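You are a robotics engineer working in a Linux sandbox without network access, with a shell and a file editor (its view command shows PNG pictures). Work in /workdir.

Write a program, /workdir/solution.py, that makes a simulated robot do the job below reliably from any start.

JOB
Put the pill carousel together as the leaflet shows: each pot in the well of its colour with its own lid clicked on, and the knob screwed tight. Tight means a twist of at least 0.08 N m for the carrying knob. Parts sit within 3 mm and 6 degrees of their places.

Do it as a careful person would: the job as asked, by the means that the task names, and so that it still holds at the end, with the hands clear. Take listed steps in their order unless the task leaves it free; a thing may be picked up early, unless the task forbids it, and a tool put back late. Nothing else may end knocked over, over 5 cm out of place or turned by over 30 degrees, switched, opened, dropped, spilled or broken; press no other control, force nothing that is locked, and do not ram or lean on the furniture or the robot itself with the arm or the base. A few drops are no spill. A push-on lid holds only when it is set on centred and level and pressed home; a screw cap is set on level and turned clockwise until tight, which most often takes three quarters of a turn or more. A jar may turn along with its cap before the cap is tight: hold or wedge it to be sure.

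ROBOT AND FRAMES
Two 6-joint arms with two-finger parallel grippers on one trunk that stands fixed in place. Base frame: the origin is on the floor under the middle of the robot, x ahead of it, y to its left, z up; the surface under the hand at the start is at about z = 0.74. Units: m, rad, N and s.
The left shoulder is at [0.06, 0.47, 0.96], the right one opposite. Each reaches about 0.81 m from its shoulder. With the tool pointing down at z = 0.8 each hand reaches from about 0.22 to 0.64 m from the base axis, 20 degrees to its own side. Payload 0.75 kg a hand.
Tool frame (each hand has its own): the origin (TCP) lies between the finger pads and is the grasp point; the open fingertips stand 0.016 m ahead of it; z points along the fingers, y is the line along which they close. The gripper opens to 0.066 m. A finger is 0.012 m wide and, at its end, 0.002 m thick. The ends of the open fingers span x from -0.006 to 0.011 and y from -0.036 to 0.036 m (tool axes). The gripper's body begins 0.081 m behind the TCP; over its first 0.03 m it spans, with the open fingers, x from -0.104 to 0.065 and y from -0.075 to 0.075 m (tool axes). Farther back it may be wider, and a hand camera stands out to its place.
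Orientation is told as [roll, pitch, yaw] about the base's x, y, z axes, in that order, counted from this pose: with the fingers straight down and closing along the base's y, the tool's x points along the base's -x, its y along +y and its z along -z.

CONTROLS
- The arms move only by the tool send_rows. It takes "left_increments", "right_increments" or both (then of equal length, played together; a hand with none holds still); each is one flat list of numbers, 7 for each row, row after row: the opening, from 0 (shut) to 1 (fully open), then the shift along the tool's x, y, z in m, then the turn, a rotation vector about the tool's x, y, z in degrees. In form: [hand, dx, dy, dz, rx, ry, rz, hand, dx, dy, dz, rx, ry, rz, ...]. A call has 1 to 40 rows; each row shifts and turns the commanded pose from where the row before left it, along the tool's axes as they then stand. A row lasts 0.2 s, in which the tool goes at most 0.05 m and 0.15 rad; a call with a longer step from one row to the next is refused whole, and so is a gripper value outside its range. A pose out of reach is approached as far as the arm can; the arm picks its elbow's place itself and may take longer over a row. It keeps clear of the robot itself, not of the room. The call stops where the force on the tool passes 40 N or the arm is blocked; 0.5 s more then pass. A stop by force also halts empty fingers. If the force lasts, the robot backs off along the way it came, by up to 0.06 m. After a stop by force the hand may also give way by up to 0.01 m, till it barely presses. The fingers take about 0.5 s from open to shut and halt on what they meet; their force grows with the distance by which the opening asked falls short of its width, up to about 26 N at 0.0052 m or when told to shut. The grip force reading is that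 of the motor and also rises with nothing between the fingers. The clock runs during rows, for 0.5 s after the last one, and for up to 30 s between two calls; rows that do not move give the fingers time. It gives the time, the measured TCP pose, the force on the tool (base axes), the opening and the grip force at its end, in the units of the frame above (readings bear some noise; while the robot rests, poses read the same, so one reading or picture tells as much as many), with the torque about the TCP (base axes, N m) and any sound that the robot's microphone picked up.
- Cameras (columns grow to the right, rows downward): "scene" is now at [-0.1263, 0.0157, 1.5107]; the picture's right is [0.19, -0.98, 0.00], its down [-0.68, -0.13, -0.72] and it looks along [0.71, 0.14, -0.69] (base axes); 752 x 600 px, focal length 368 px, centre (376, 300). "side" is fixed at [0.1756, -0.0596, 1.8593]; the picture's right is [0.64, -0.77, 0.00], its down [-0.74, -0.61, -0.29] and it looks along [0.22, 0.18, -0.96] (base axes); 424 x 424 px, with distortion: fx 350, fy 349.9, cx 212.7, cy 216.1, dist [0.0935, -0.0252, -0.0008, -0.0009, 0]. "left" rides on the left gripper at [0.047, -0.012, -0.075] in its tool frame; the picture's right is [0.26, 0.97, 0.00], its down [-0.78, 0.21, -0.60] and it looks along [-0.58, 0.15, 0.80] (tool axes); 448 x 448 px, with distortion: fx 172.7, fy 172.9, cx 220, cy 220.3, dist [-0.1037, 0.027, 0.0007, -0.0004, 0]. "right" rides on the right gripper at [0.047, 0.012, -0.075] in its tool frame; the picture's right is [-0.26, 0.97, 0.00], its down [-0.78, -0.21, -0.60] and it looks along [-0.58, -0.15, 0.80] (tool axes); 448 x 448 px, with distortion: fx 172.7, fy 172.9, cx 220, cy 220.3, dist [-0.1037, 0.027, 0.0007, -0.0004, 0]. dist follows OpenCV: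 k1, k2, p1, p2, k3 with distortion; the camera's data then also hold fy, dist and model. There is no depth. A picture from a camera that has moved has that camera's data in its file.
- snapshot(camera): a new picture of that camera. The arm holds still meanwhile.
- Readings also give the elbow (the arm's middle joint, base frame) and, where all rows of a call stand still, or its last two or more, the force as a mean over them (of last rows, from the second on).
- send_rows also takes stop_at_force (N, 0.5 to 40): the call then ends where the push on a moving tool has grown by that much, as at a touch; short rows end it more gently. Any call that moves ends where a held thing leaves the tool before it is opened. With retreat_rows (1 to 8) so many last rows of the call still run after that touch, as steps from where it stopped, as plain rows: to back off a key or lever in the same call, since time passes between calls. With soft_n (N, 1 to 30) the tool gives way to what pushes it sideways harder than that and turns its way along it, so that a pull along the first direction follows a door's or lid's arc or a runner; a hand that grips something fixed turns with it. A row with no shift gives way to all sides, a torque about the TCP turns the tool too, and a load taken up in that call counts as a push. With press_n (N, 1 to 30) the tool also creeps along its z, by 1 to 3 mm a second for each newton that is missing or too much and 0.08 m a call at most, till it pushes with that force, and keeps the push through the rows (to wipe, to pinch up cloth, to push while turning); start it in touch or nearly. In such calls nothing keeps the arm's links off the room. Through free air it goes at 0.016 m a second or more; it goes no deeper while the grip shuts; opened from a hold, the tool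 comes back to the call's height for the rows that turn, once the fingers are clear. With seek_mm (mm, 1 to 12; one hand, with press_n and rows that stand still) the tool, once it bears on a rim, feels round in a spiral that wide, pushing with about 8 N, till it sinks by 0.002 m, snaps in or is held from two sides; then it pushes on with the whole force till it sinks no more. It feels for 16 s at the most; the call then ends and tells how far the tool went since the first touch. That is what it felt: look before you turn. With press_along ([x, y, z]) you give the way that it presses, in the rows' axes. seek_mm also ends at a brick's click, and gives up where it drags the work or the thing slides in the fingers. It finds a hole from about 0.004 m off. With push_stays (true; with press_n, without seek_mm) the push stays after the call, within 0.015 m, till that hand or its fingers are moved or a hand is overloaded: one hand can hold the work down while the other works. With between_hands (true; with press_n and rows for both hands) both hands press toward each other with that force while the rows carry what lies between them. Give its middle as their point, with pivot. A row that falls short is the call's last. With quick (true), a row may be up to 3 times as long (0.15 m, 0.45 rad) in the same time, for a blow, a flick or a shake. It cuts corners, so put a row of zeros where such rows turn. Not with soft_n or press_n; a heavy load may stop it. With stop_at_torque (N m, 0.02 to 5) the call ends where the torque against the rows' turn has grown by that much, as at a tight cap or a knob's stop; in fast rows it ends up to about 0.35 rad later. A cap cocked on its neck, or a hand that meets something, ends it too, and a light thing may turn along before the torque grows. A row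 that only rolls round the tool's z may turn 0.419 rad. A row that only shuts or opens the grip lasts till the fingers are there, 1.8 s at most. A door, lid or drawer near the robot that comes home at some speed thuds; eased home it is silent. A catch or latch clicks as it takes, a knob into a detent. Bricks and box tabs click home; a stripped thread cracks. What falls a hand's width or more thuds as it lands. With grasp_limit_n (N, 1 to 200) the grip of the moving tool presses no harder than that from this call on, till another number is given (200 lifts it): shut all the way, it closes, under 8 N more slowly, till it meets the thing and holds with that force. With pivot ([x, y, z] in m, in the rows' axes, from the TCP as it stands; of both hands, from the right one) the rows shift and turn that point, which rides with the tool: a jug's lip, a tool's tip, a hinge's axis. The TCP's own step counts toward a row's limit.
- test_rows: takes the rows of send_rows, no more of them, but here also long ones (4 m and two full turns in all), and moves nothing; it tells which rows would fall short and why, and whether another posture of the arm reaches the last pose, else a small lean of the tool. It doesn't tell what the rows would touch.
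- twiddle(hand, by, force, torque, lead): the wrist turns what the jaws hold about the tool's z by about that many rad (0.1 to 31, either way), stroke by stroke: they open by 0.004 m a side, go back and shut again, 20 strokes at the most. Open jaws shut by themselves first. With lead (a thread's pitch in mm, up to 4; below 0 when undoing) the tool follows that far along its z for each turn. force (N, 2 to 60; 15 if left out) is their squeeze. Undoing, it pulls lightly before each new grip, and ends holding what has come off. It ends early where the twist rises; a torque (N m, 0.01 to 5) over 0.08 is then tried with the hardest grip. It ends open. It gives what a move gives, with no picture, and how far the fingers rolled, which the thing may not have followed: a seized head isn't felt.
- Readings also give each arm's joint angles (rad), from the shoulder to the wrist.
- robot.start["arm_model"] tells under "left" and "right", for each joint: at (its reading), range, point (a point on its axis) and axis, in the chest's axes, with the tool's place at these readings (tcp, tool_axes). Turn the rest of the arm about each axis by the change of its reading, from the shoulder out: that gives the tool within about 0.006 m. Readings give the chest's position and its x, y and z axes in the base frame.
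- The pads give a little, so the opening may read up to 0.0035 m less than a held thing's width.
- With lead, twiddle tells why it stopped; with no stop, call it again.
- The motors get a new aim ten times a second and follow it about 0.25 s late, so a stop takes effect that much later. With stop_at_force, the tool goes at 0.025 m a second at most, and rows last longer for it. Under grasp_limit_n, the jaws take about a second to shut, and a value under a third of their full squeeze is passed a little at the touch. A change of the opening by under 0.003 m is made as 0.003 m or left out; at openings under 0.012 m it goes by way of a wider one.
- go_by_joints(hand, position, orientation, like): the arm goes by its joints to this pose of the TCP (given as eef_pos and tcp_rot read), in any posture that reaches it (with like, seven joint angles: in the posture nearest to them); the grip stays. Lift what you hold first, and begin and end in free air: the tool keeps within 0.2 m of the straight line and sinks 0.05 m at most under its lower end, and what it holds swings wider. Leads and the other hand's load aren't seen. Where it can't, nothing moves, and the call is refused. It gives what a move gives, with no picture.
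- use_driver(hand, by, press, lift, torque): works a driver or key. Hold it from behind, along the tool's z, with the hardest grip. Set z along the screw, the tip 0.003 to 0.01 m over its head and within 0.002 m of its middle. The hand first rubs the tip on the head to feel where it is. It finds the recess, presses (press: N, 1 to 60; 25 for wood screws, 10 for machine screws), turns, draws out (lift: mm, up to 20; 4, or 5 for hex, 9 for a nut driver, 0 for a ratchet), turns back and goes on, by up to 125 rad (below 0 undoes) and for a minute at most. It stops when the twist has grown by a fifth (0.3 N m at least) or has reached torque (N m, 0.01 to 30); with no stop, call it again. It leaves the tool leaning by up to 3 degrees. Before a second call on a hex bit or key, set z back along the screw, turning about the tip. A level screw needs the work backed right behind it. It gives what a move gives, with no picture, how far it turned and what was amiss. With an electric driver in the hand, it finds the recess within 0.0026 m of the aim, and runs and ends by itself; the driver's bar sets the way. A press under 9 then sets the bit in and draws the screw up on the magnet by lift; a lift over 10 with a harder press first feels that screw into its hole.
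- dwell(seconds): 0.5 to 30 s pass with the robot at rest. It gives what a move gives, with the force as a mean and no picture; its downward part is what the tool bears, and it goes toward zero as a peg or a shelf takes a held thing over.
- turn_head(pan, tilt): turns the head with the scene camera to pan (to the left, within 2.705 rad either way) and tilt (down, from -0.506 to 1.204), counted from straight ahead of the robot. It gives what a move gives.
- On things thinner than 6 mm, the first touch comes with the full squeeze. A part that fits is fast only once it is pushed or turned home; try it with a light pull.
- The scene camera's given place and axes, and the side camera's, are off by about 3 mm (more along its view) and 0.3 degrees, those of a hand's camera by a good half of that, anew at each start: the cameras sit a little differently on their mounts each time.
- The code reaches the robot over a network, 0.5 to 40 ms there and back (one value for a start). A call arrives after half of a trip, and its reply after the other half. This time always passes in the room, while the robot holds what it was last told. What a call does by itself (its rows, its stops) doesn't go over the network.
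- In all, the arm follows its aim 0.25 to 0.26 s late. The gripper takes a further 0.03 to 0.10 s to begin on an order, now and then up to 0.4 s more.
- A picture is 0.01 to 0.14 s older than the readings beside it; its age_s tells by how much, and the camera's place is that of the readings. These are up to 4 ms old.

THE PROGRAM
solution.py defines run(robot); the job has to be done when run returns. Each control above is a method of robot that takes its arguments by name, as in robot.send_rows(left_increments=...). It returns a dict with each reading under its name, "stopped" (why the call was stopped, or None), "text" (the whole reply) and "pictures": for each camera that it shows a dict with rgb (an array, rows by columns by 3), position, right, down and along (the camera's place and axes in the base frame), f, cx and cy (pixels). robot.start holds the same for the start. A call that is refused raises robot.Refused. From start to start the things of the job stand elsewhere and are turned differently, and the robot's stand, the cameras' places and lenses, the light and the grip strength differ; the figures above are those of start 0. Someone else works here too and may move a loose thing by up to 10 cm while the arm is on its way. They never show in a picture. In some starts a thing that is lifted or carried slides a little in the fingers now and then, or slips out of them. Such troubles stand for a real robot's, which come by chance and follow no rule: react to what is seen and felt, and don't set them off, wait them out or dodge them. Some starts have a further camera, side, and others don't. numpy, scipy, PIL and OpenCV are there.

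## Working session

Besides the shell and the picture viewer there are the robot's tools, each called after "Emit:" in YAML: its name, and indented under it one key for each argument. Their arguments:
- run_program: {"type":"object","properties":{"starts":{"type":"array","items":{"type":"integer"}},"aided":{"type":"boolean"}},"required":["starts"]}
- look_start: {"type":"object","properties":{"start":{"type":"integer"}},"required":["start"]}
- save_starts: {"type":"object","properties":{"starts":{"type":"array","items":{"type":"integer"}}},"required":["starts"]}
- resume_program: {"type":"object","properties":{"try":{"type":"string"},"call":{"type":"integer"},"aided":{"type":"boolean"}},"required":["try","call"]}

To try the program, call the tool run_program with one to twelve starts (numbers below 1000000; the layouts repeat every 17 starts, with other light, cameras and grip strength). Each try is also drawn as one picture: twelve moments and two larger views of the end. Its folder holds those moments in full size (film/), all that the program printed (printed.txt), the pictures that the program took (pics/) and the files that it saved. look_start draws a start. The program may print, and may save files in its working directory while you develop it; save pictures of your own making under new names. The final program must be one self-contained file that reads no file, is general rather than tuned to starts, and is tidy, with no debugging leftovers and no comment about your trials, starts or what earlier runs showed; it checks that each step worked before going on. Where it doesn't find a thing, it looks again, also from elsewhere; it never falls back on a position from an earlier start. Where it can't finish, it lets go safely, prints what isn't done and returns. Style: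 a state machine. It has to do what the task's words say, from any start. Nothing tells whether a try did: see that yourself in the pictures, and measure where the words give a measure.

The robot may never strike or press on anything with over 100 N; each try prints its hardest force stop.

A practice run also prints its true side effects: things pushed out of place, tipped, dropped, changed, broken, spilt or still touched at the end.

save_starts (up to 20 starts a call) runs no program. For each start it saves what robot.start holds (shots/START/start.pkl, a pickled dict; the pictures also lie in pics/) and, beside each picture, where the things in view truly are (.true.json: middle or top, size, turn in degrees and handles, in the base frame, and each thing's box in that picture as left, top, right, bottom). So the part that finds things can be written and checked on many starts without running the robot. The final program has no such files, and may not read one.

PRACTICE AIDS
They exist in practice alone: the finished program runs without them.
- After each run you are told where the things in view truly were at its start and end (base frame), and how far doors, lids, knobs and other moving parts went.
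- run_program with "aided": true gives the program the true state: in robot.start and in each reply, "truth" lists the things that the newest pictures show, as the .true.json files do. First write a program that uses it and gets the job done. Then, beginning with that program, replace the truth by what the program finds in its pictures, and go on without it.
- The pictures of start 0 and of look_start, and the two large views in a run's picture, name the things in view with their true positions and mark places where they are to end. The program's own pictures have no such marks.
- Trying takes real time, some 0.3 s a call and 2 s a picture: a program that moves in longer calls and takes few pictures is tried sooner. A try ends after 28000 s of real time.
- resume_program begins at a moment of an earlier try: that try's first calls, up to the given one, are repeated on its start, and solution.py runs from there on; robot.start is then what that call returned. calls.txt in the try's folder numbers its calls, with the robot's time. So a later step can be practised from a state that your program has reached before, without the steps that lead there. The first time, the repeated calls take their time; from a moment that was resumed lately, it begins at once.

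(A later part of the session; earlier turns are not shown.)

View /workdir/pics/g0.png

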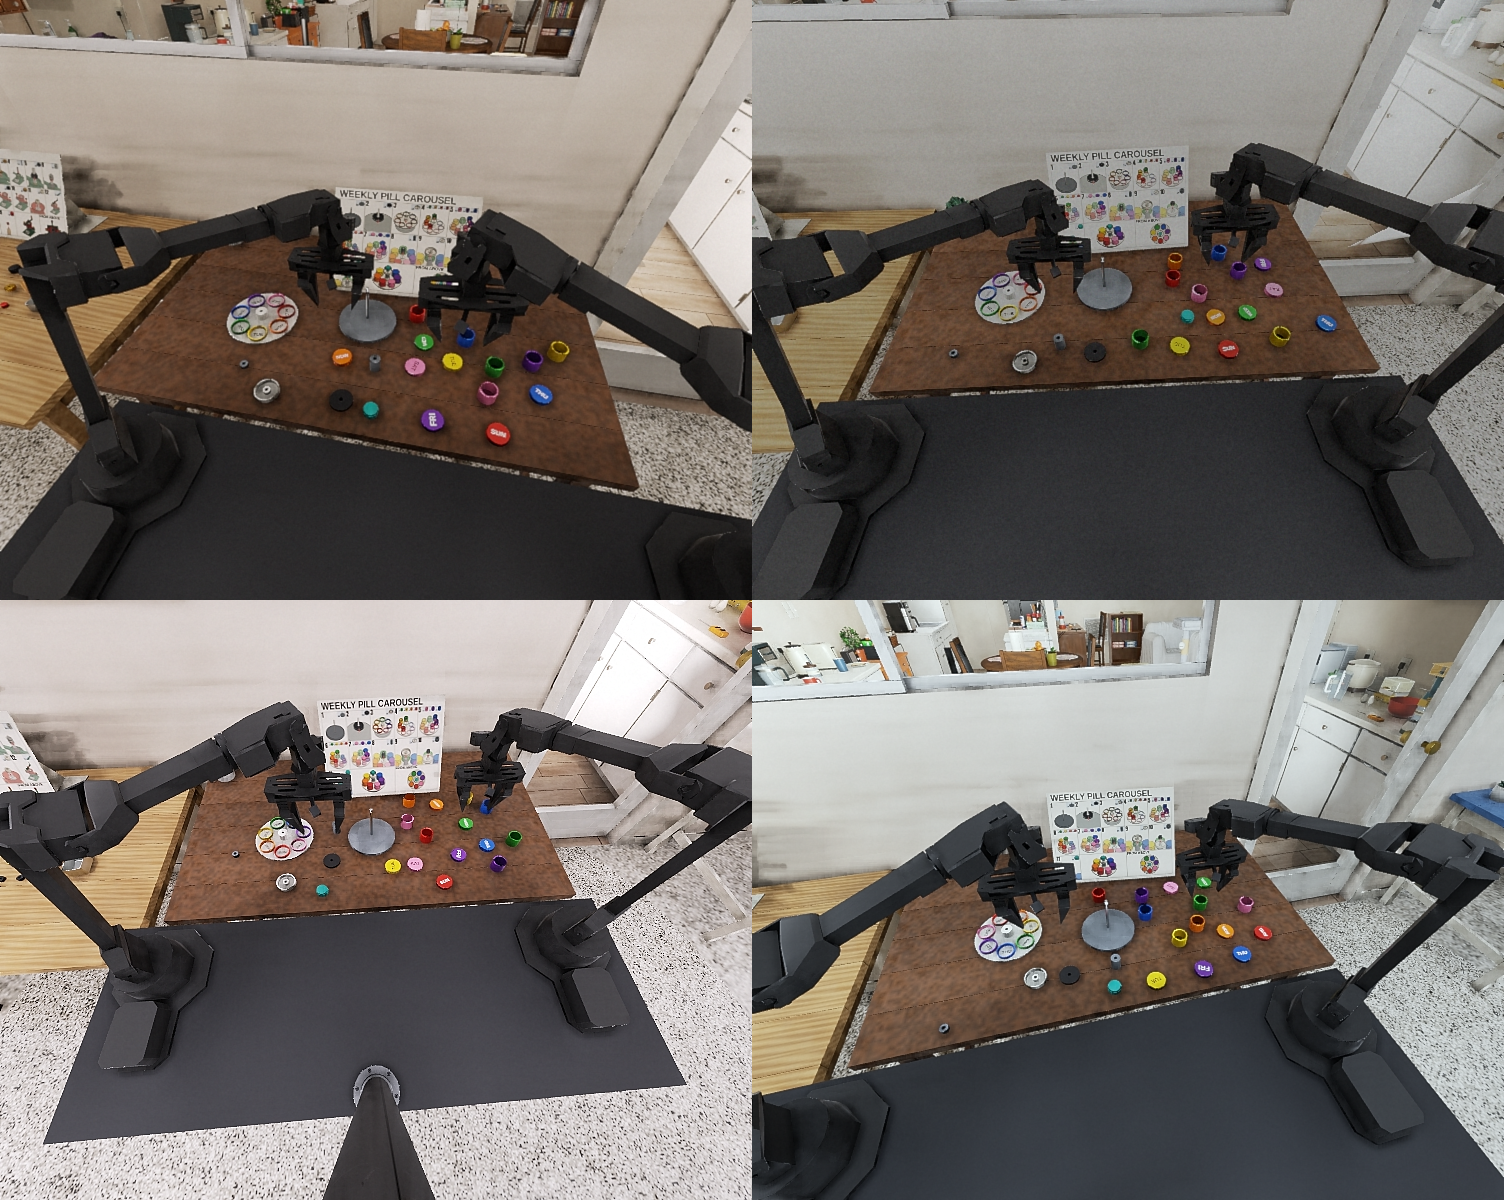

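View /workdir/pics/g4.png

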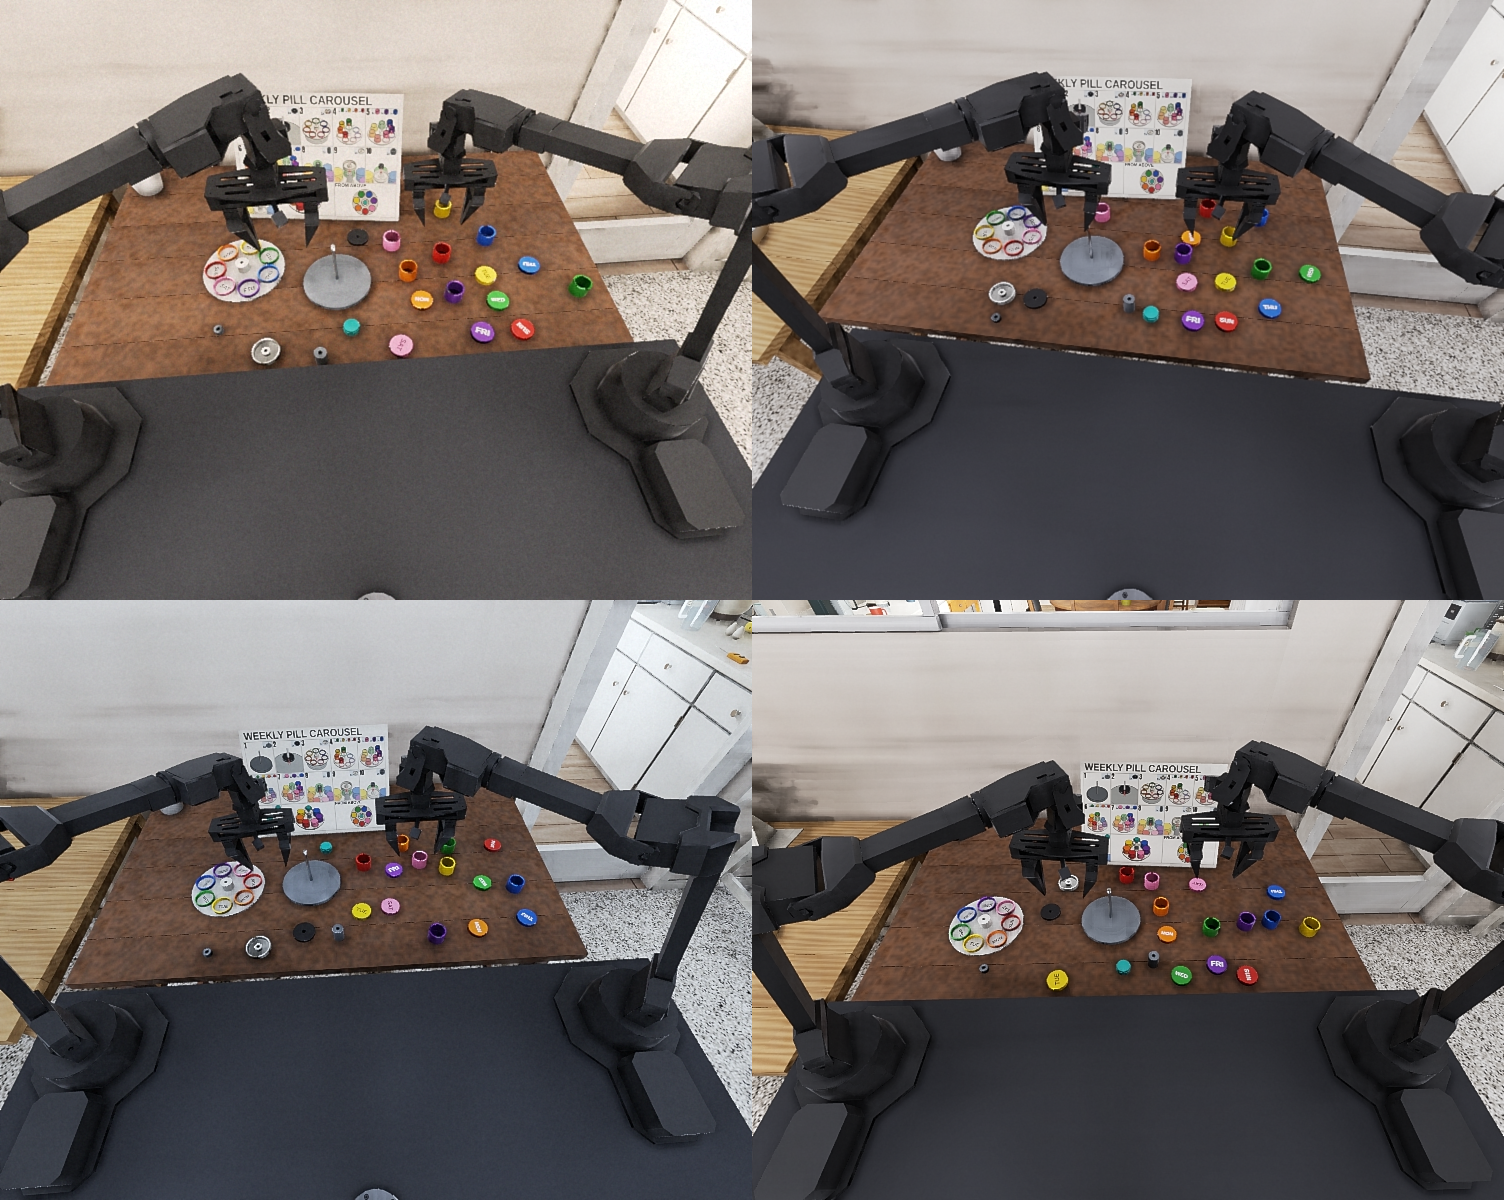

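```bash
cd /workdir; python3 -c "
import json,glob,pickle,numpy as np
from collections import defaultdict
A=defaultdict(list)
for s in range(17):
    T={}
    for f in glob.glob(f'shots/{s}/pics/*.true.json'):
        for t in json.load(open(f))['things']:
            T[t['name']]=t
    d=pickle.load(open(f'shots/{s}/start.pkl','rb'))
    print(s,len(T),'foot',T['carousel foot']['centre'],T['carousel foot']['size'],'tt',T['carousel turntable']['centre'][:2],d['left_eef_pos'],d['right_eef_pos'],d['head pan, tilt'],list(d['pictures']), d['pictures']['scene']['position'],d['pictures']['scene']['f'],d['pictures']['left']['f'], d['arm_model']['left']['point'][1])
    for n,t in T.items(): A[n].append(t['centre']+t['size'])
for n,v in A.items():
    v=np.array(v); print('%-20s'%n,v.min(0),v.max(0))
"

```

```text
0 16 foot [0.572, 0.169, 0.806] [0.16, 0.16, 0.131] tt [0.529, 0.464] [0.3713, 0.1893, 1.0121] [0.2821, -0.0578, 1.0634] [0.194, 0.764] ['scene', 'right', 'left', 'side'] [-0.1263  0.0157  1.5107] 367.9 172.7 [0.06, 0.47, 0.0]
1 16 foot [0.531, 0.031, 0.806] [0.16, 0.16, 0.131] tt [0.518, 0.302] [0.3351, 0.1087, 0.9831] [0.3538, -0.2209, 1.0301] [-0.054, 0.888] ['scene', 'right', 'left', 'side'] [-0.131  -0.0041  1.5009] 340.4 172.7 [0.06, 0.47, 0.0]
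2 16 foot [0.512, -0.037, 0.806] [0.16, 0.16, 0.131] tt [0.532, 0.261] [0.2762, 0.0838, 1.0563] [0.3877, -0.2992, 0.9826] [-0.077, 1.072] ['scene', 'right', 'left', 'side'] [-0.1421 -0.0049  1.4879] 280.8 172.7 [0.06, 0.47, 0.0]
3 16 foot [0.491, -0.096, 0.806] [0.16, 0.16, 0.131] tt [0.543, 0.2] [0.283, 0.0578, 1.0702] [0.3677, -0.3163, 0.9863] [-0.225, 0.798] ['scene', 'right', 'left', 'side'] [-0.1283 -0.018   1.5081] 320.7 172.7 [0.06, 0.47, 0.0]
4 16 foot [0.436, 0.04, 0.806] [0.16, 0.16, 0.131] tt [0.494, 0.267] [0.2712, 0.0995, 1.0753] [0.3811, -0.168, 0.9893] [-0.079, 0.974] ['scene', 'right', 'left', 'side'] [-0.136  -0.0055  1.4946] 390.5 172.7 [0.06, 0.47, 0.0]
5 16 foot [0.483, 0.183, 0.806] [0.16, 0.16, 0.131] tt [0.556, 0.421] [0.3103, 0.1696, 1.0479] [0.3435, -0.0778, 1.0252] [0.124, 0.963] ['scene', 'right', 'left', 'side'] [-0.1357  0.0089  1.4953] 381.1 172.7 [0.06, 0.47, 0.0]
6 16 foot [0.507, 0.134, 0.806] [0.16, 0.16, 0.131] tt [0.505, 0.364] [0.3737, 0.1841, 0.9803] [0.3343, -0.1119, 1.0352] [-0.059, 0.925] ['scene', 'right', 'left', 'side'] [-0.133  -0.0044  1.4982] 349.3 172.7 [0.06, 0.47, 0.0]
7 16 foot [0.44, 0.035, 0.806] [0.16, 0.16, 0.131] tt [0.433, 0.373] [0.2739, 0.0911, 1.0551] [0.3096, -0.1701, 1.0666] [-0.021, 0.866] ['scene', 'right', 'left', 'side'] [-0.1297 -0.0016  1.5027] 342.3 172.7 [0.06, 0.47, 0.0]
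8 16 foot [0.54, -0.03, 0.806] [0.16, 0.16, 0.131] tt [0.563, 0.319] [0.3431, 0.0797, 1.013] [0.3444, -0.236, 1.0712] [-0.129, 0.871] ['scene', 'right', 'left', 'side'] [-0.1305 -0.0099  1.5023] 311.8 172.7 [0.06, 0.47, 0.0]
9 16 foot [0.487, 0.081, 0.806] [0.16, 0.16, 0.131] tt [0.521, 0.376] [0.3757, 0.1803, 0.9748] [0.3779, -0.1764, 1.0056] [0.047, 0.833] ['scene', 'right', 'left', 'side'] [-0.128   0.0037  1.5053] 360.6 172.7 [0.06, 0.47, 0.0]
10 16 foot [0.477, 0.137, 0.806] [0.16, 0.16, 0.131] tt [0.436, 0.376] [0.2802, 0.0707, 1.0782] [0.3061, -0.1763, 1.0626] [0.045, 0.941] ['scene', 'right', 'left', 'side'] [-0.1338  0.0033  1.4971] 325.8 172.7 [0.06, 0.47, 0.0]
11 16 foot [0.504, -0.039, 0.806] [0.16, 0.16, 0.131] tt [0.538, 0.222] [0.3438, 0.0779, 1.0164] [0.348, -0.2307, 1.0441] [-0.103, 0.937] ['scene', 'right', 'left', 'side'] [-0.1339 -0.0076  1.4972] 348.6 172.7 [0.06, 0.47, 0.0]
12 16 foot [0.524, -0.028, 0.806] [0.16, 0.16, 0.131] tt [0.492, 0.176] [0.2875, 0.017, 1.0475] [0.3515, -0.3108, 1.0587] [-0.007, 0.763] ['scene', 'right', 'left', 'side'] [-1.2460e-01 -5.0000e-04  1.5109e+00] 318.9 172.7 [0.06, 0.47, 0.0]
13 16 foot [0.572, 0.074, 0.806] [0.16, 0.16, 0.131] tt [0.51, 0.411] [0.3309, 0.1222, 1.0525] [0.384, -0.1607, 0.9837] [0.12, 0.768] ['scene', 'right', 'left', 'side'] [-0.1254  0.0099  1.5105] 338.6 172.7 [0.06, 0.47, 0.0]
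14 16 foot [0.571, 0.075, 0.806] [0.16, 0.16, 0.131] tt [0.529, 0.333] [0.3422, 0.0836, 0.9807] [0.3752, -0.1829, 1.0077] [0.073, 0.864] ['scene', 'right', 'left', 'side'] [-0.1297  0.0057  1.5027] 340.9 172.7 [0.06, 0.47, 0.0]
15 16 foot [0.478, -0.024, 0.806] [0.16, 0.16, 0.131] tt [0.514, 0.271] [0.3482, 0.0529, 0.9925] [0.3921, -0.245, 1.0168] [-0.103, 1.026] ['scene', 'right', 'left', 'side'] [-0.1394 -0.007   1.491 ] 331.6 172.7 [0.06, 0.47, 0.0]
16 16 foot [0.426, 0.014, 0.806] [0.16, 0.16, 0.131] tt [0.485, 0.37] [0.3511, 0.0303, 1.0142] [0.3398, -0.2433, 1.0561] [-0.026, 0.85] ['scene', 'right', 'left', 'side'] [-0.1289 -0.002   1.5038] 316.8 172.7 [0.06, 0.47, 0.0]
carousel foot        [ 0.426 -0.096  0.806  0.16   0.16   0.131] [0.572 0.183 0.806 0.16  0.16  0.131]
glide ring           [ 0.294 -0.016  0.744  0.056  0.055  0.008] [0.575 0.296 0.744 0.056 0.055 0.008]
carousel turntable   [0.433 0.176 0.754 0.196 0.196 0.028] [0.563 0.464 0.754 0.196 0.196 0.028]
red pill pot         [ 0.336 -0.321  0.757  0.042  0.041  0.034] [0.699 0.232 0.757 0.042 0.041 0.034]
orange pill pot      [ 0.389 -0.526  0.757  0.042  0.041  0.034] [0.716 0.204 0.757 0.042 0.041 0.034]
yellow pill pot      [ 0.333 -0.492  0.757  0.042  0.041  0.034] [ 0.726 -0.051  0.757  0.042  0.041  0.034]
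green pill pot       [ 0.315 -0.524  0.757  0.042  0.041  0.034] [ 0.617 -0.06   0.757  0.042  0.041  0.034]
blue pill pot        [ 0.42  -0.464  0.757  0.042  0.041  0.034] [ 0.69  -0.094  0.757  0.042  0.041  0.034]
purple pill pot      [ 0.311 -0.431  0.757  0.042  0.041  0.034] [ 0.712 -0.044  0.757  0.042  0.041  0.034]
pink pill pot        [ 0.388 -0.541  0.757  0.042  0.041  0.034] [0.679 0.184 0.757 0.042 0.041 0.034]
long column          [ 0.231 -0.093  0.76   0.026  0.025  0.04 ] [0.548 0.359 0.76  0.026 0.025 0.04 ]
dose dish            [0.259 0.123 0.747 0.058 0.058 0.014] [0.576 0.496 0.747 0.058 0.058 0.014]
short column         [0.279 0.143 0.746 0.02  0.019 0.012] [0.494 0.486 0.746 0.02  0.019 0.012]
red pot lid          [ 0.249 -0.544  0.746  0.049  0.049  0.012] [ 0.723 -0.152  0.746  0.049  0.049  0.012]
orange pot lid       [ 0.293 -0.543  0.746  0.049  0.049  0.012] [0.644 0.206 0.746 0.049 0.049 0.012]
yellow pot lid       [ 0.256 -0.317  0.746  0.049  0.049  0.012] [0.66  0.162 0.746 0.049 0.049 0.012]
```

```bash
cd /workdir; cat > tools.py <<'E'
import pickle,json,glob,numpy as np,cv2
def load(s): return pickle.load(open(f'/workdir/shots/{s}/start.pkl','rb'))
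def truth(s):
    T={}
    for f in glob.glob(f'/workdir/shots/{s}/pics/*.true.json'):
        for t in json.load(open(f))['things']: T[t['name']]=t
    return T
E
python3 -c "
from tools import *
d=load(2);p=d['pictures']['scene']
def ray(u,v): return p['along']+p['right']*(u-p['cx'])/p['f']+p['down']*(v-p['cy'])/p['f']
for u,v in [(324,198),(440,193)]:
    r=ray(u,v); print(p['position']+r*(0.74-p['position'][2])/r[2])
for u,v in [(318,103),(444,96)]:
    r=ray(u,v)
    for x in (0.78,0.82,0.86): print(p['position']+r*(x-p['position'][0])/r[0])
d=load(4)
im=d['pictures']['scene']['rgb'][80:380,180:620,::-1]
cv2.imwrite('pics/a.png',cv2.resize(im,None,fx=3,fy=3,interpolation=cv2.INTER_CUBIC))
"

```

```text
[0.71830184 0.12617481 0.74      ]
[ 0.71149437 -0.3165482   0.74      ]
[0.78       0.09655474 1.03681914]
[0.82       0.10095577 1.0172516 ]
[0.86       0.1053568  0.99768405]
[ 0.78       -0.28048858  1.04166787]
[ 0.82       -0.29244341  1.02231066]
[ 0.86       -0.30439823  1.00295345]
```

View /workdir/pics/a.png

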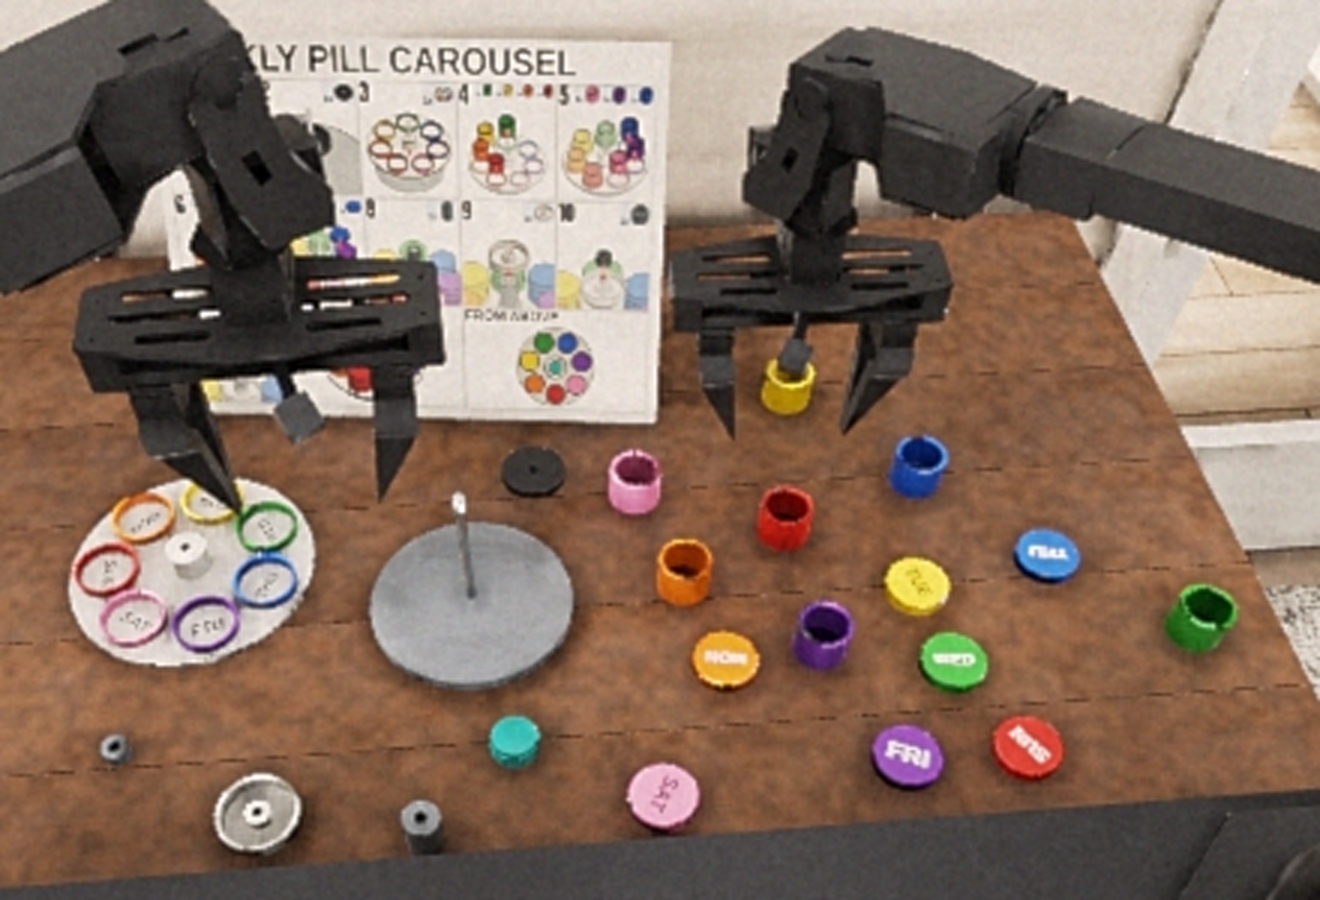

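```bash
cd /workdir; cat > solution.py <<'E'
import numpy as np, pickle
from scipy.spatial.transform import Rotation as Rot
R0=np.diag([-1.,1,-1])
def rpy2R(r): return Rot.from_euler('xyz',r).as_matrix()@R0
class Arm:
    def __init__(s,robot,side):
        s.robot=robot;s.side=side;s.read(robot.start);s.cp=s.p.copy();s.cR=s.R.copy();s.open=1.
    def read(s,r):
        s.p=np.array(r[s.side+'_eef_pos']);s.R=rpy2R(r[s.side+'_tcp_rot']);s.r=r
    def rows(s,p,R,step=0.04,ang=0.12):
        rv=Rot.from_matrix(s.cR.T@R).as_rotvec()
        n=max(1,int(np.ceil(max(np.linalg.norm(p-s.cp)/step,np.linalg.norm(rv)/ang))))
        out=[];Rc=s.cR
        for i in range(n):
            out+=[s.open]+list(Rc.T@(p-s.cp)/n)+list(np.degrees(rv/n))
            Rc=Rc@Rot.from_rotvec(rv/n).as_matrix()
        return [float(x) for x in out]
    def go(s,p,R,**k):
        p=np.array(p,float)
        r=s.robot.send_rows(**{s.side+'_increments':s.rows(p,R)},**k)
        s.cp=p;s.cR=R;s.read(r)
        print('go',s.side,p.round(4),'err',((s.p-p)*1000).round(1),np.degrees(Rot.from_matrix(s.R@R.T).as_rotvec()).round(2),r['stopped'],r['t'],r[s.side+'_wrist_force'],list(r['pictures']))
        return r
def run(robot):
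    L=Arm(robot,'left');R=Arm(robot,'right')
    r=L.go([0.3,0.4,1.05],rpy2R([0,0,0]));print(r['text'])
    for i in range(3): L.go([0.3,0.4,1.05],rpy2R([0,0,0]))
    r=robot.snapshot(camera='scene');print(r['text'],list(r))
    Rr=rpy2R([0,-0.45,0.15])
    R.go([0.5,-0.2,1.0],Rr)
    for y in (-0.22,-0.1,0.02):
        for x,z in ((0.74,0.95),(0.68,0.86)):
            R.go([x,y,z],Rr)
            robot.snapshot(camera='right')
    R.go([0.6,-0.1,0.95],Rr)
    r=robot.snapshot(camera='right');print(r['text'])
    print(robot.test_rows(right_increments=[1,0,0,0.1,0,0,0]))
    print(robot.test_rows(right_increments=[1,-0.5,0,0.1,0,0,0]))
    print([a for a in dir(robot)])
E
```

```text
(no output)
```

Emit:
run_program:
  starts: [2]

```text
start 2: the program ran to its end; ended at 16 s after 22 calls; force stops 0; side effects: none; picture: runs/002_start2/film.png
truly, at the start (base frame, m): carousel foot middle [0.512, -0.037, 0.806], turned 180.0 degrees; glide ring middle [0.42, 0.099, 0.744], turned 5.0 degrees; carousel turntable middle [0.532, 0.261, 0.754], turned -91.0 degrees; red pill pot middle [0.491, -0.222, 0.757], turned -14.0 degrees; orange pill pot middle [0.664, -0.186, 0.757], turned 102.0 degrees; yellow pill pot middle [0.661, -0.397, 0.757], turned -132.0 degrees; green pill pot middle [0.455, -0.512, 0.757], turned -145.0 degrees; blue pill pot middle [0.611, -0.464, 0.757], turned 88.0 degrees; purple pill pot middle [0.357, -0.431, 0.757], turned 145.0 degrees; pink pill pot middle [0.56, -0.165, 0.757], turned 17.0 degrees; long column middle [0.548, 0.081, 0.76], turned 151.0 degrees; dose dish middle [0.343, 0.239, 0.747], turned -108.0 degrees; short column middle [0.467, 0.415, 0.746], turned 80.0 degrees; red pot lid middle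 [0.31, -0.251, 0.746], turned -67.0 degrees; orange pot lid middle [0.644, -0.285, 0.746], turned 27.0 degrees; yellow pot lid middle [0.381, -0.097, 0.746], turned 5.0 degrees
truly, at the end (base frame, m): carousel foot middle [0.512, -0.048, 0.806], turned 173.0 degrees; glide ring middle [0.42, 0.099, 0.744], turned 5.0 degrees; carousel turntable middle [0.532, 0.261, 0.754], turned -91.0 degrees; red pill pot middle [0.491, -0.222, 0.757], turned -14.0 degrees; orange pill pot middle [0.664, -0.186, 0.757], turned 102.0 degrees; yellow pill pot middle [0.661, -0.397, 0.757], turned -132.0 degrees; green pill pot middle [0.455, -0.512, 0.757], turned -145.0 degrees; blue pill pot middle [0.611, -0.464, 0.757], turned 88.0 degrees; purple pill pot middle [0.357, -0.431, 0.757], turned 145.0 degrees; pink pill pot middle [0.56, -0.165, 0.757], turned 17.0 degrees; long column middle [0.548, 0.081, 0.76], turned 151.0 degrees; dose dish middle [0.343, 0.239, 0.747], turned -108.0 degrees; short column middle [0.467, 0.415, 0.746], turned 80.0 degrees; red pot lid middle [0.31, -0.251, 0.746], turned -67.0 degrees; orange pot lid middle [0.644, -0.285, 0.746], turned 27.0 degrees; yellow pot lid middle [0.381, -0.097, 0.746], turned 5.0 degrees
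.007, 0.011, 0.003]
right_wrist_force: [-0.2, 0.2, 0.9]
right_moment: [0.02, 0.16, -0.02]
right_finger_gap: 0.0661
right_gripper_force: 0.1
right_joint angles: [0.482, 0.072, 0.0, 1.742, -0.002, 1.34, 0.476]
right_elbow: [0.132, -0.4319, 1.255]
left joints allow a turn about the tool's z of: [3.316, -2.793]
chest position: [0.0001, -0.0, 0.9601]
chest axes: [[1.0, 0.0, 0.0], [0.0, 1.0, 0.0], [0.0, 0.0, 1.0]]
head pan, tilt: [-0.077, 1.072]
go left [0.3  0.4  1.05] err [ 1.1 -0.7 -3.4] [-0.69  0.4   0.  ] None 2.9 [5.7, -1.1, 1.8] []
go left [0.3  0.4  1.05] err [ 1.1 -0.7 -3.5] [-0.69  0.4   0.  ] None 3.6 [6.0, -1.6, 2.0] []
go left [0.3  0.4  1.05] err [ 1.  -0.7 -3.6] [-0.69  0.4   0.12] None 4.4 [5.0, -2.3, 2.0] []
taken ['stopped', 'text', 'taken', 'pictures']
go right [ 0.5 -0.2  1. ] err [-3.5 -3.8 -1.2] [-0.38  0.75 -0.01] None 5.9 [-7.3, -5.1, -1.2] []
go right [ 0.74 -0.22  0.95] err [-72.7   4.9  13.4] [-0.29  0.54 -0.27] None 7.5 [-6.0, -3.2, 0.4] []
go right [ 0.68 -0.22  0.86] err [-77.3   5.4  -2.2] [-0.97  2.17  0.06] None 9.0 [6.5, 3.2, -3.5] []
go right [ 0.74 -0.1   0.95] err [-99.4 -44.7 -35.8] [-0.82  1.27 -0.41] None 10.5 [6.1, 3.4, -1.4] []
go right [ 0.68 -0.1   0.86] err [-100.6  -46.2  -34.8] [-0.7   1.17 -0.01] None 11.8 [8.8, 6.4, -0.9] []
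go right [0.74 0.02 0.95] err [-127.8 -102.8  -62.8] [ 0.18 -0.49 -0.12] None 13.0 [-2.9, -3.2, 1.2] []
go right [0.68 0.02 0.86] err [-108.4 -113.9  -53.1] [ 3.07 -0.94 -5.63] None 14.6 [10.6, 5.2, 7.1] []
go right [ 0.6  -0.1   0.95] err [-127.1 -102.6  -74.2] [-0.6   0.49 -0.13] None 16.1 [7.1, 6.7, -1.9] []
taken
{'stopped': None, 'text': 'every row is in reach', 'every row is in reach': '', 'pictures': {}}
{'stopped': None, 'text': 'right hand would fall short: row 1 (row 1: the arm is stretched; short by 0.313 m and 0.0 rad; no clear posture reaches the last pose from here)', 'right hand would fall short': 'row 1 (row 1: the arm is stretched; short by 0.313 m and 0.0 rad; no clear posture reaches the last pose from here)', 'pictures': {}}
['Refused', '__class__', '__delattr__', '__dict__', '__dir__', '__doc__', '__eq__', '__firstlineno__', '__format__', '__ge__', '__getattr__', '__getattribute__', '__getstate__', '__gt__', '__hash__', '__init__', '__init_subclass__', '__le__', '__lt__', '__module__', '__ne__', '__new__', '__reduce__', '__reduce_ex__', '__repr__', '__setattr__', '__sizeof__', '__static_attributes__', '__str__', '__subclasshook__', '__weakref__', '_answer', '_n', 'start']
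```

```bash
cd /workdir; ls runs/002_start2 runs/002_start2/pics; cat runs/002_start2/calls.txt | cut -c1-200; head -30 runs/002_start2/printed.txt; python3 -c "
import cv2,glob,numpy as np
f=sorted(glob.glob('runs/002_start2/pics/*right.png'))[1:7]
ims=[cv2.rotate(cv2.imread(x),cv2.ROTATE_180) for x in f]
cv2.imwrite('pics/a.png',np.vstack([np.hstack(ims[:3]),np.hstack(ims[3:6])]))
"
```

```text
runs/002_start2:
calls.txt
film
film.png
pics
printed.txt
solution.py

runs/002_start2/pics:
000_left.json
000_left.png
000_right.json
000_right.png
000_scene.json
000_scene.png
000_side.json
000_side.png
005_scene.json
005_scene.png
008_right.json
008_right.png
010_right.json
010_right.png
013_right.json
013_right.png
015_right.json
015_right.png
017_right.json
017_right.png
019_right.json
019_right.png
022_right.json
022_right.png
1 2.2 s send_rows
2 2.9 s send_rows
3 3.6 s send_rows
4 4.4 s send_rows
5 4.4 s snapshot
6 5.9 s send_rows
7 7.5 s send_rows
8 7.6 s snapshot
9 9.0 s send_rows
10 9.0 s snapshot
11 10.5 s send_rows
12 10.5 s snapshot
13 11.8 s send_rows
14 11.8 s snapshot
15 13.0 s send_rows
16 13.1 s snapshot
17 14.6 s send_rows
18 14.6 s snapshot
19 16.1 s send_rows
20 16.1 s snapshot
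21 16.2 s test_rows
22 16.2 s test_rows
go left [0.3  0.4  1.05] err [ 1.3 -0.7 -3.3] [-0.69  0.4   0.12] None 2.2 [5.9, -1.4, 2.4] []
t: 2.2
left_eef_pos: [0.3013, 0.3993, 1.0467]
left_tcp_rot: [-0.012, 0.007, 0.002]
left_wrist_force: [5.9, -1.4, 2.4]
left_moment: [0.03, -0.04, -0.03]
left_finger_gap: 0.0661
left_gripper_force: 0.0
left_joint angles: [0.274, -0.351, 0.0, 1.974, 0.014, 1.524, 0.274]
left_elbow: [0.014, 0.483, 1.2619]
right_eef_pos: [0.3878, -0.2991, 0.9826]
right_tcp_rot: [-0.007, 0.011, 0.003]
right_wrist_force: [-0.2, 0.2, 0.9]
right_moment: [0.02, 0.16, -0.02]
right_finger_gap: 0.0661
right_gripper_force: 0.1
right_joint angles: [0.482, 0.072, 0.0, 1.742, -0.002, 1.34, 0.476]
right_elbow: [0.132, -0.4319, 1.255]
left joints allow a turn about the tool's z of: [3.316, -2.793]
chest position: [0.0001, -0.0, 0.9601]
chest axes: [[1.0, 0.0, 0.0], [0.0, 1.0, 0.0], [0.0, 0.0, 1.0]]
head pan, tilt: [-0.077, 1.072]
go left [0.3  0.4  1.05] err [ 1.1 -0.7 -3.4] [-0.69  0.4   0.  ] None 2.9 [5.7, -1.1, 1.8] []
go left [0.3  0.4  1.05] err [ 1.1 -0.7 -3.5] [-0.69  0.4   0.  ] None 3.6 [6.0, -1.6, 2.0] []
go left [0.3  0.4  1.05] err [ 1.  -0.7 -3.6] [-0.69  0.4   0.12] None 4.4 [5.0, -2.3, 2.0] []
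taken ['stopped', 'text', 'taken', 'pictures']
go right [ 0.5 -0.2  1. ] err [-3.5 -3.8 -1.2] [-0.38  0.75 -0.01] None 5.9 [-7.3, -5.1, -1.2] []
go right [ 0.74 -0.22  0.95] err [-72.7   4.9  13.4] [-0.29  0.54 -0.27] None 7.5 [-6.0, -3.2, 0.4] []
go right [ 0.68 -0.22  0.86] err [-77.3   5.4  -2.2] [-0.97  2.17  0.06] None 9.0 [6.5, 3.2, -3.5] []
go right [ 0.74 -0.1   0.95] err [-99.4 -44.7 -35.8] [-0.82  1.27 -0.41] None 10.5 [6.1, 3.4, -1.4] []
```

View /workdir/pics/a.png

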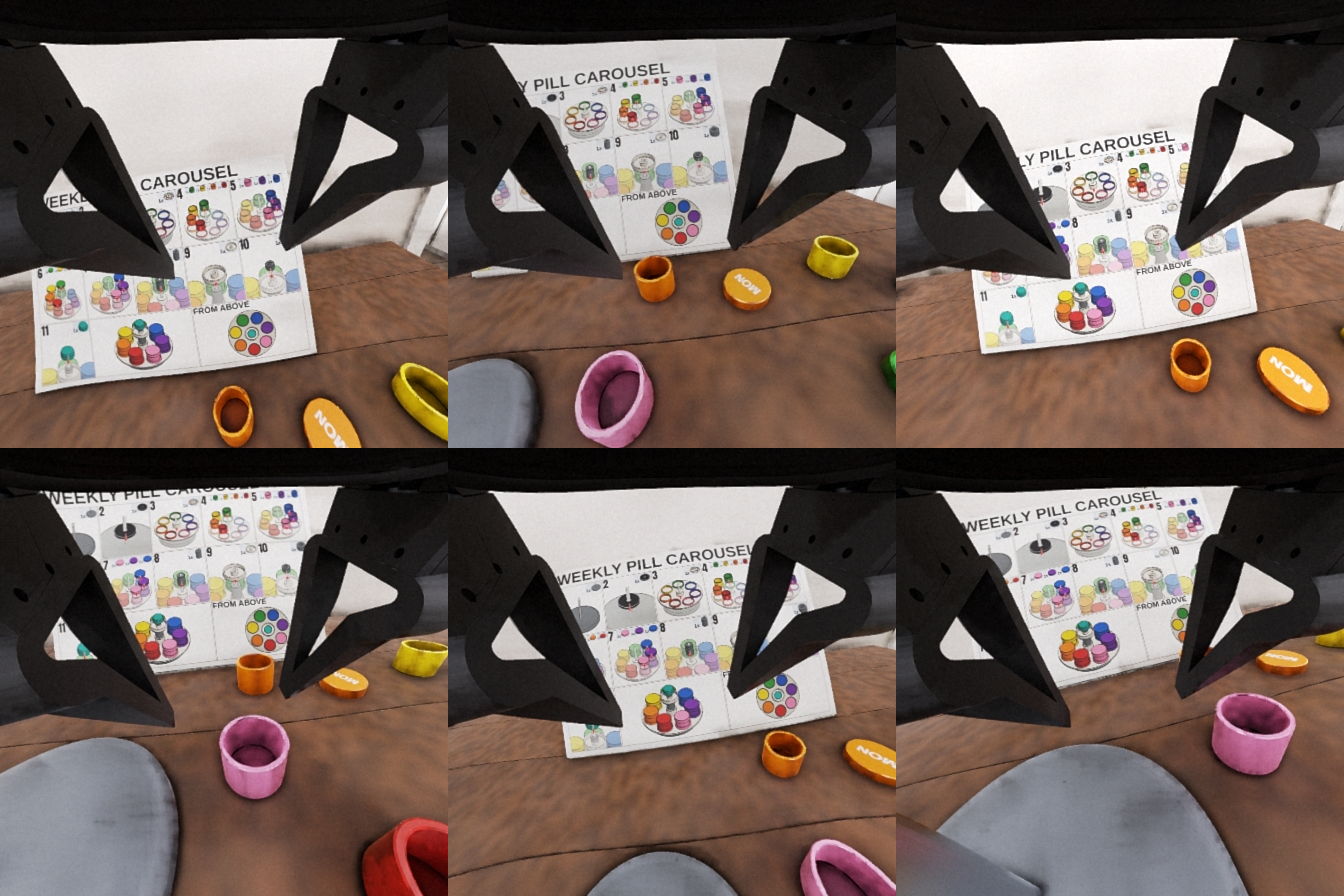

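View /workdir/runs/002_start2/film.png

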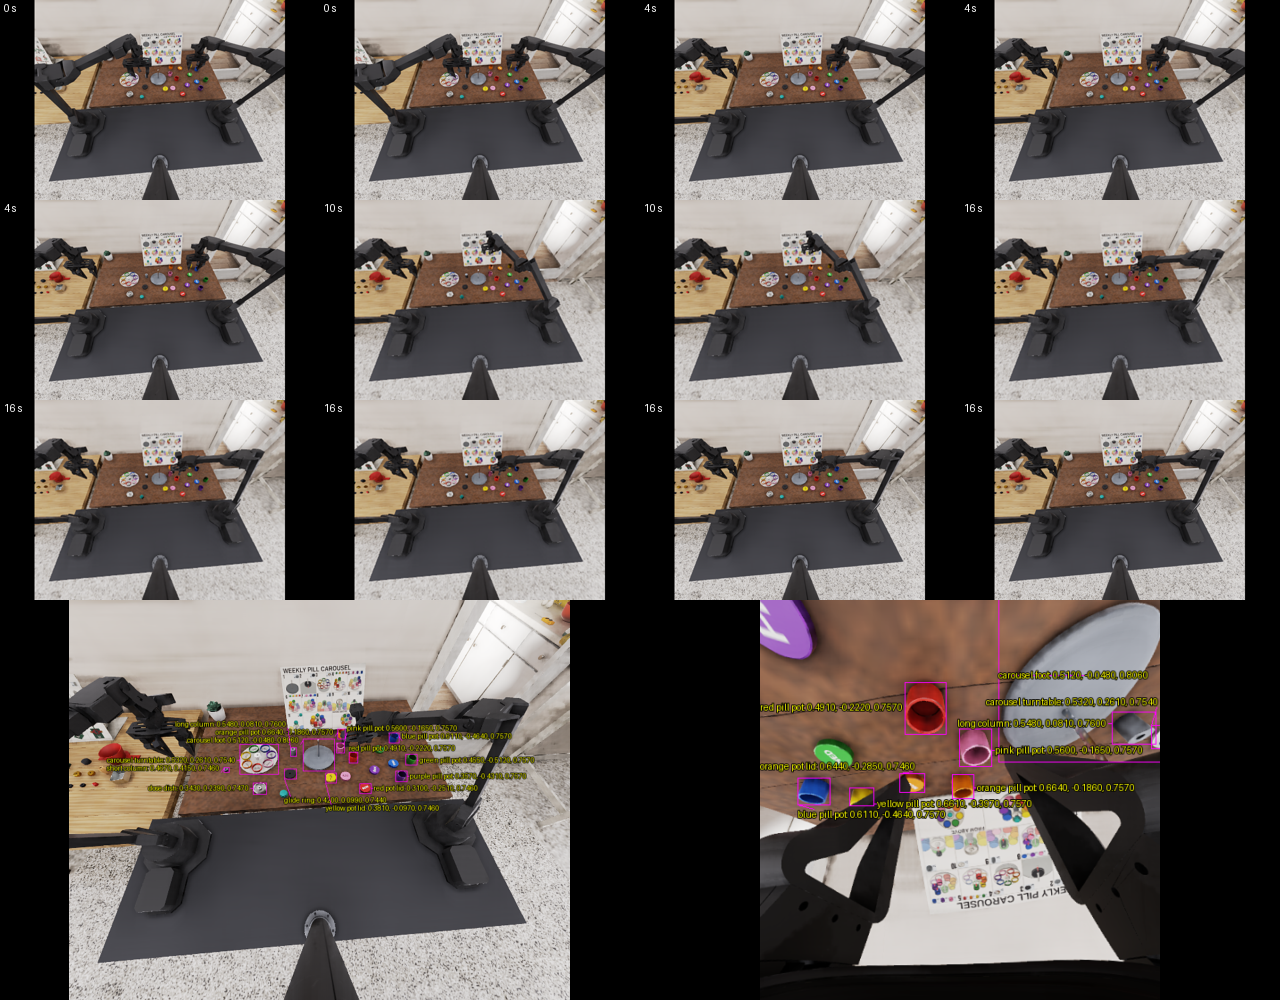

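Emit:
save_starts:
  starts: [17,18,22,39,1000,123456]

```text
shots/17: start.pkl, pics/000_scene.true.json, pics/000_right.true.json, pics/000_left.true.json, pics/000_side.true.json
shots/18: start.pkl, pics/000_scene.true.json, pics/000_right.true.json, pics/000_left.true.json, pics/000_side.true.json
shots/22: start.pkl, pics/000_scene.true.json, pics/000_right.true.json, pics/000_left.true.json, pics/000_side.true.json
shots/39: start.pkl, pics/000_scene.true.json, pics/000_right.true.json, pics/000_left.true.json, pics/000_side.true.json
shots/1000: start.pkl, pics/000_scene.true.json, pics/000_right.true.json, pics/000_left.true.json, pics/000_side.true.json
shots/123456: start.pkl, pics/000_scene.true.json, pics/000_right.true.json, pics/000_left.true.json, pics/000_side.true.json
```

```bash
cd /workdir; python3 -c "
from tools import *
for s in list(range(17))+[17,18,22,39,1000,123456]:
    T=truth(s);o=[]
    for n,t in T.items():
        x,y,_=t['centre'];dl=np.hypot(x-.06,y-.47);dr=np.hypot(x-.06,y+.47)
        if n=='carousel foot': f='foot(%.3f,%.3f) L%.2f R%.2f'%(x,y,dl,dr)
        elif min(dl,dr)>0.62: o.append('%s:%.3f%s'%(n.replace(' pill','').replace(' pot lid','lid').replace(' ',''),min(dl,dr),'L' if dl<dr else 'R'))
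    print(s,s%17,f,' '.join(o),list(load(s)['pictures'])[3:])
import cv2
f=sorted(glob.glob('runs/002_start2/pics/*right.png'))
a=cv2.rotate(cv2.imread(f[2]),cv2.ROTATE_180)[55:260,60:290]
b=cv2.rotate(cv2.imread(f[4]),cv2.ROTATE_180)[35:240,50:310]
cv2.imwrite('pics/a.png',cv2.resize(np.hstack([b,a]),None,fx=3,fy=3,interpolation=cv2.INTER_CUBIC))
"
```

```text
0 0 foot(0.572,0.169) L0.59 R0.82 redpot:0.703L orangepot:0.637R ['side']
1 1 foot(0.531,0.031) L0.64 R0.69 orangepot:0.629R ['side']
2 2 foot(0.512,-0.037) L0.68 R0.63 orangepot:0.667R longcolumn:0.624L ['side']
3 3 foot(0.491,-0.096) L0.71 R0.57 redpot:0.686R ['side']
4 4 foot(0.436,0.040) L0.57 R0.63 glidering:0.687R yellowpot:0.630R ['side']
5 5 foot(0.483,0.183) L0.51 R0.78 redpot:0.736R orangepot:0.636L bluepot:0.661R purplepot:0.629R pinkpot:0.651L orangelid:0.667R ['side']
6 6 foot(0.507,0.134) L0.56 R0.75 redpot:0.679R orangepot:0.667R ['side']
7 7 foot(0.440,0.035) L0.58 R0.63 redpot:0.706R pinkpot:0.638R ['side']
8 8 foot(0.540,-0.030) L0.69 R0.65 bluepot:0.709R purplepot:0.662R pinkpot:0.649R redlid:0.664R ['side']
9 9 foot(0.487,0.081) L0.58 R0.70 orangepot:0.639R ['side']
10 10 foot(0.477,0.137) L0.53 R0.74 redpot:0.641R ['side']
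11 11 foot(0.504,-0.039) L0.68 R0.62 yellowpot:0.664R yellowlid:0.640R ['side']
12 12 foot(0.524,-0.028) L0.68 R0.64 yellowpot:0.680R ['side']
13 13 foot(0.572,0.074) L0.65 R0.75 yellowpot:0.667R pinkpot:0.712R ['side']
14 14 foot(0.571,0.075) L0.65 R0.75 bluepot:0.643R purplepot:0.667R ['side']
15 15 foot(0.478,-0.024) L0.65 R0.61 yellowpot:0.728R bluepot:0.644R ['side']
16 16 foot(0.426,0.014) L0.58 R0.61 redpot:0.666L orangepot:0.684R ['side']
17 0 foot(0.572,0.169) L0.59 R0.82 redpot:0.703L orangepot:0.637R ['side']
18 1 foot(0.531,0.031) L0.64 R0.69 orangepot:0.629R ['side']
22 5 foot(0.483,0.183) L0.51 R0.78 redpot:0.736R orangepot:0.636L bluepot:0.661R purplepot:0.629R pinkpot:0.651L orangelid:0.667R ['side']
39 5 foot(0.483,0.183) L0.51 R0.78 redpot:0.736R orangepot:0.636L bluepot:0.661R purplepot:0.629R pinkpot:0.652L orangelid:0.667R ['side']
1000 14 foot(0.571,0.075) L0.65 R0.75 bluepot:0.643R purplepot:0.667R ['side']
123456 2 foot(0.512,-0.037) L0.68 R0.63 orangepot:0.667R longcolumn:0.624L ['side']
```

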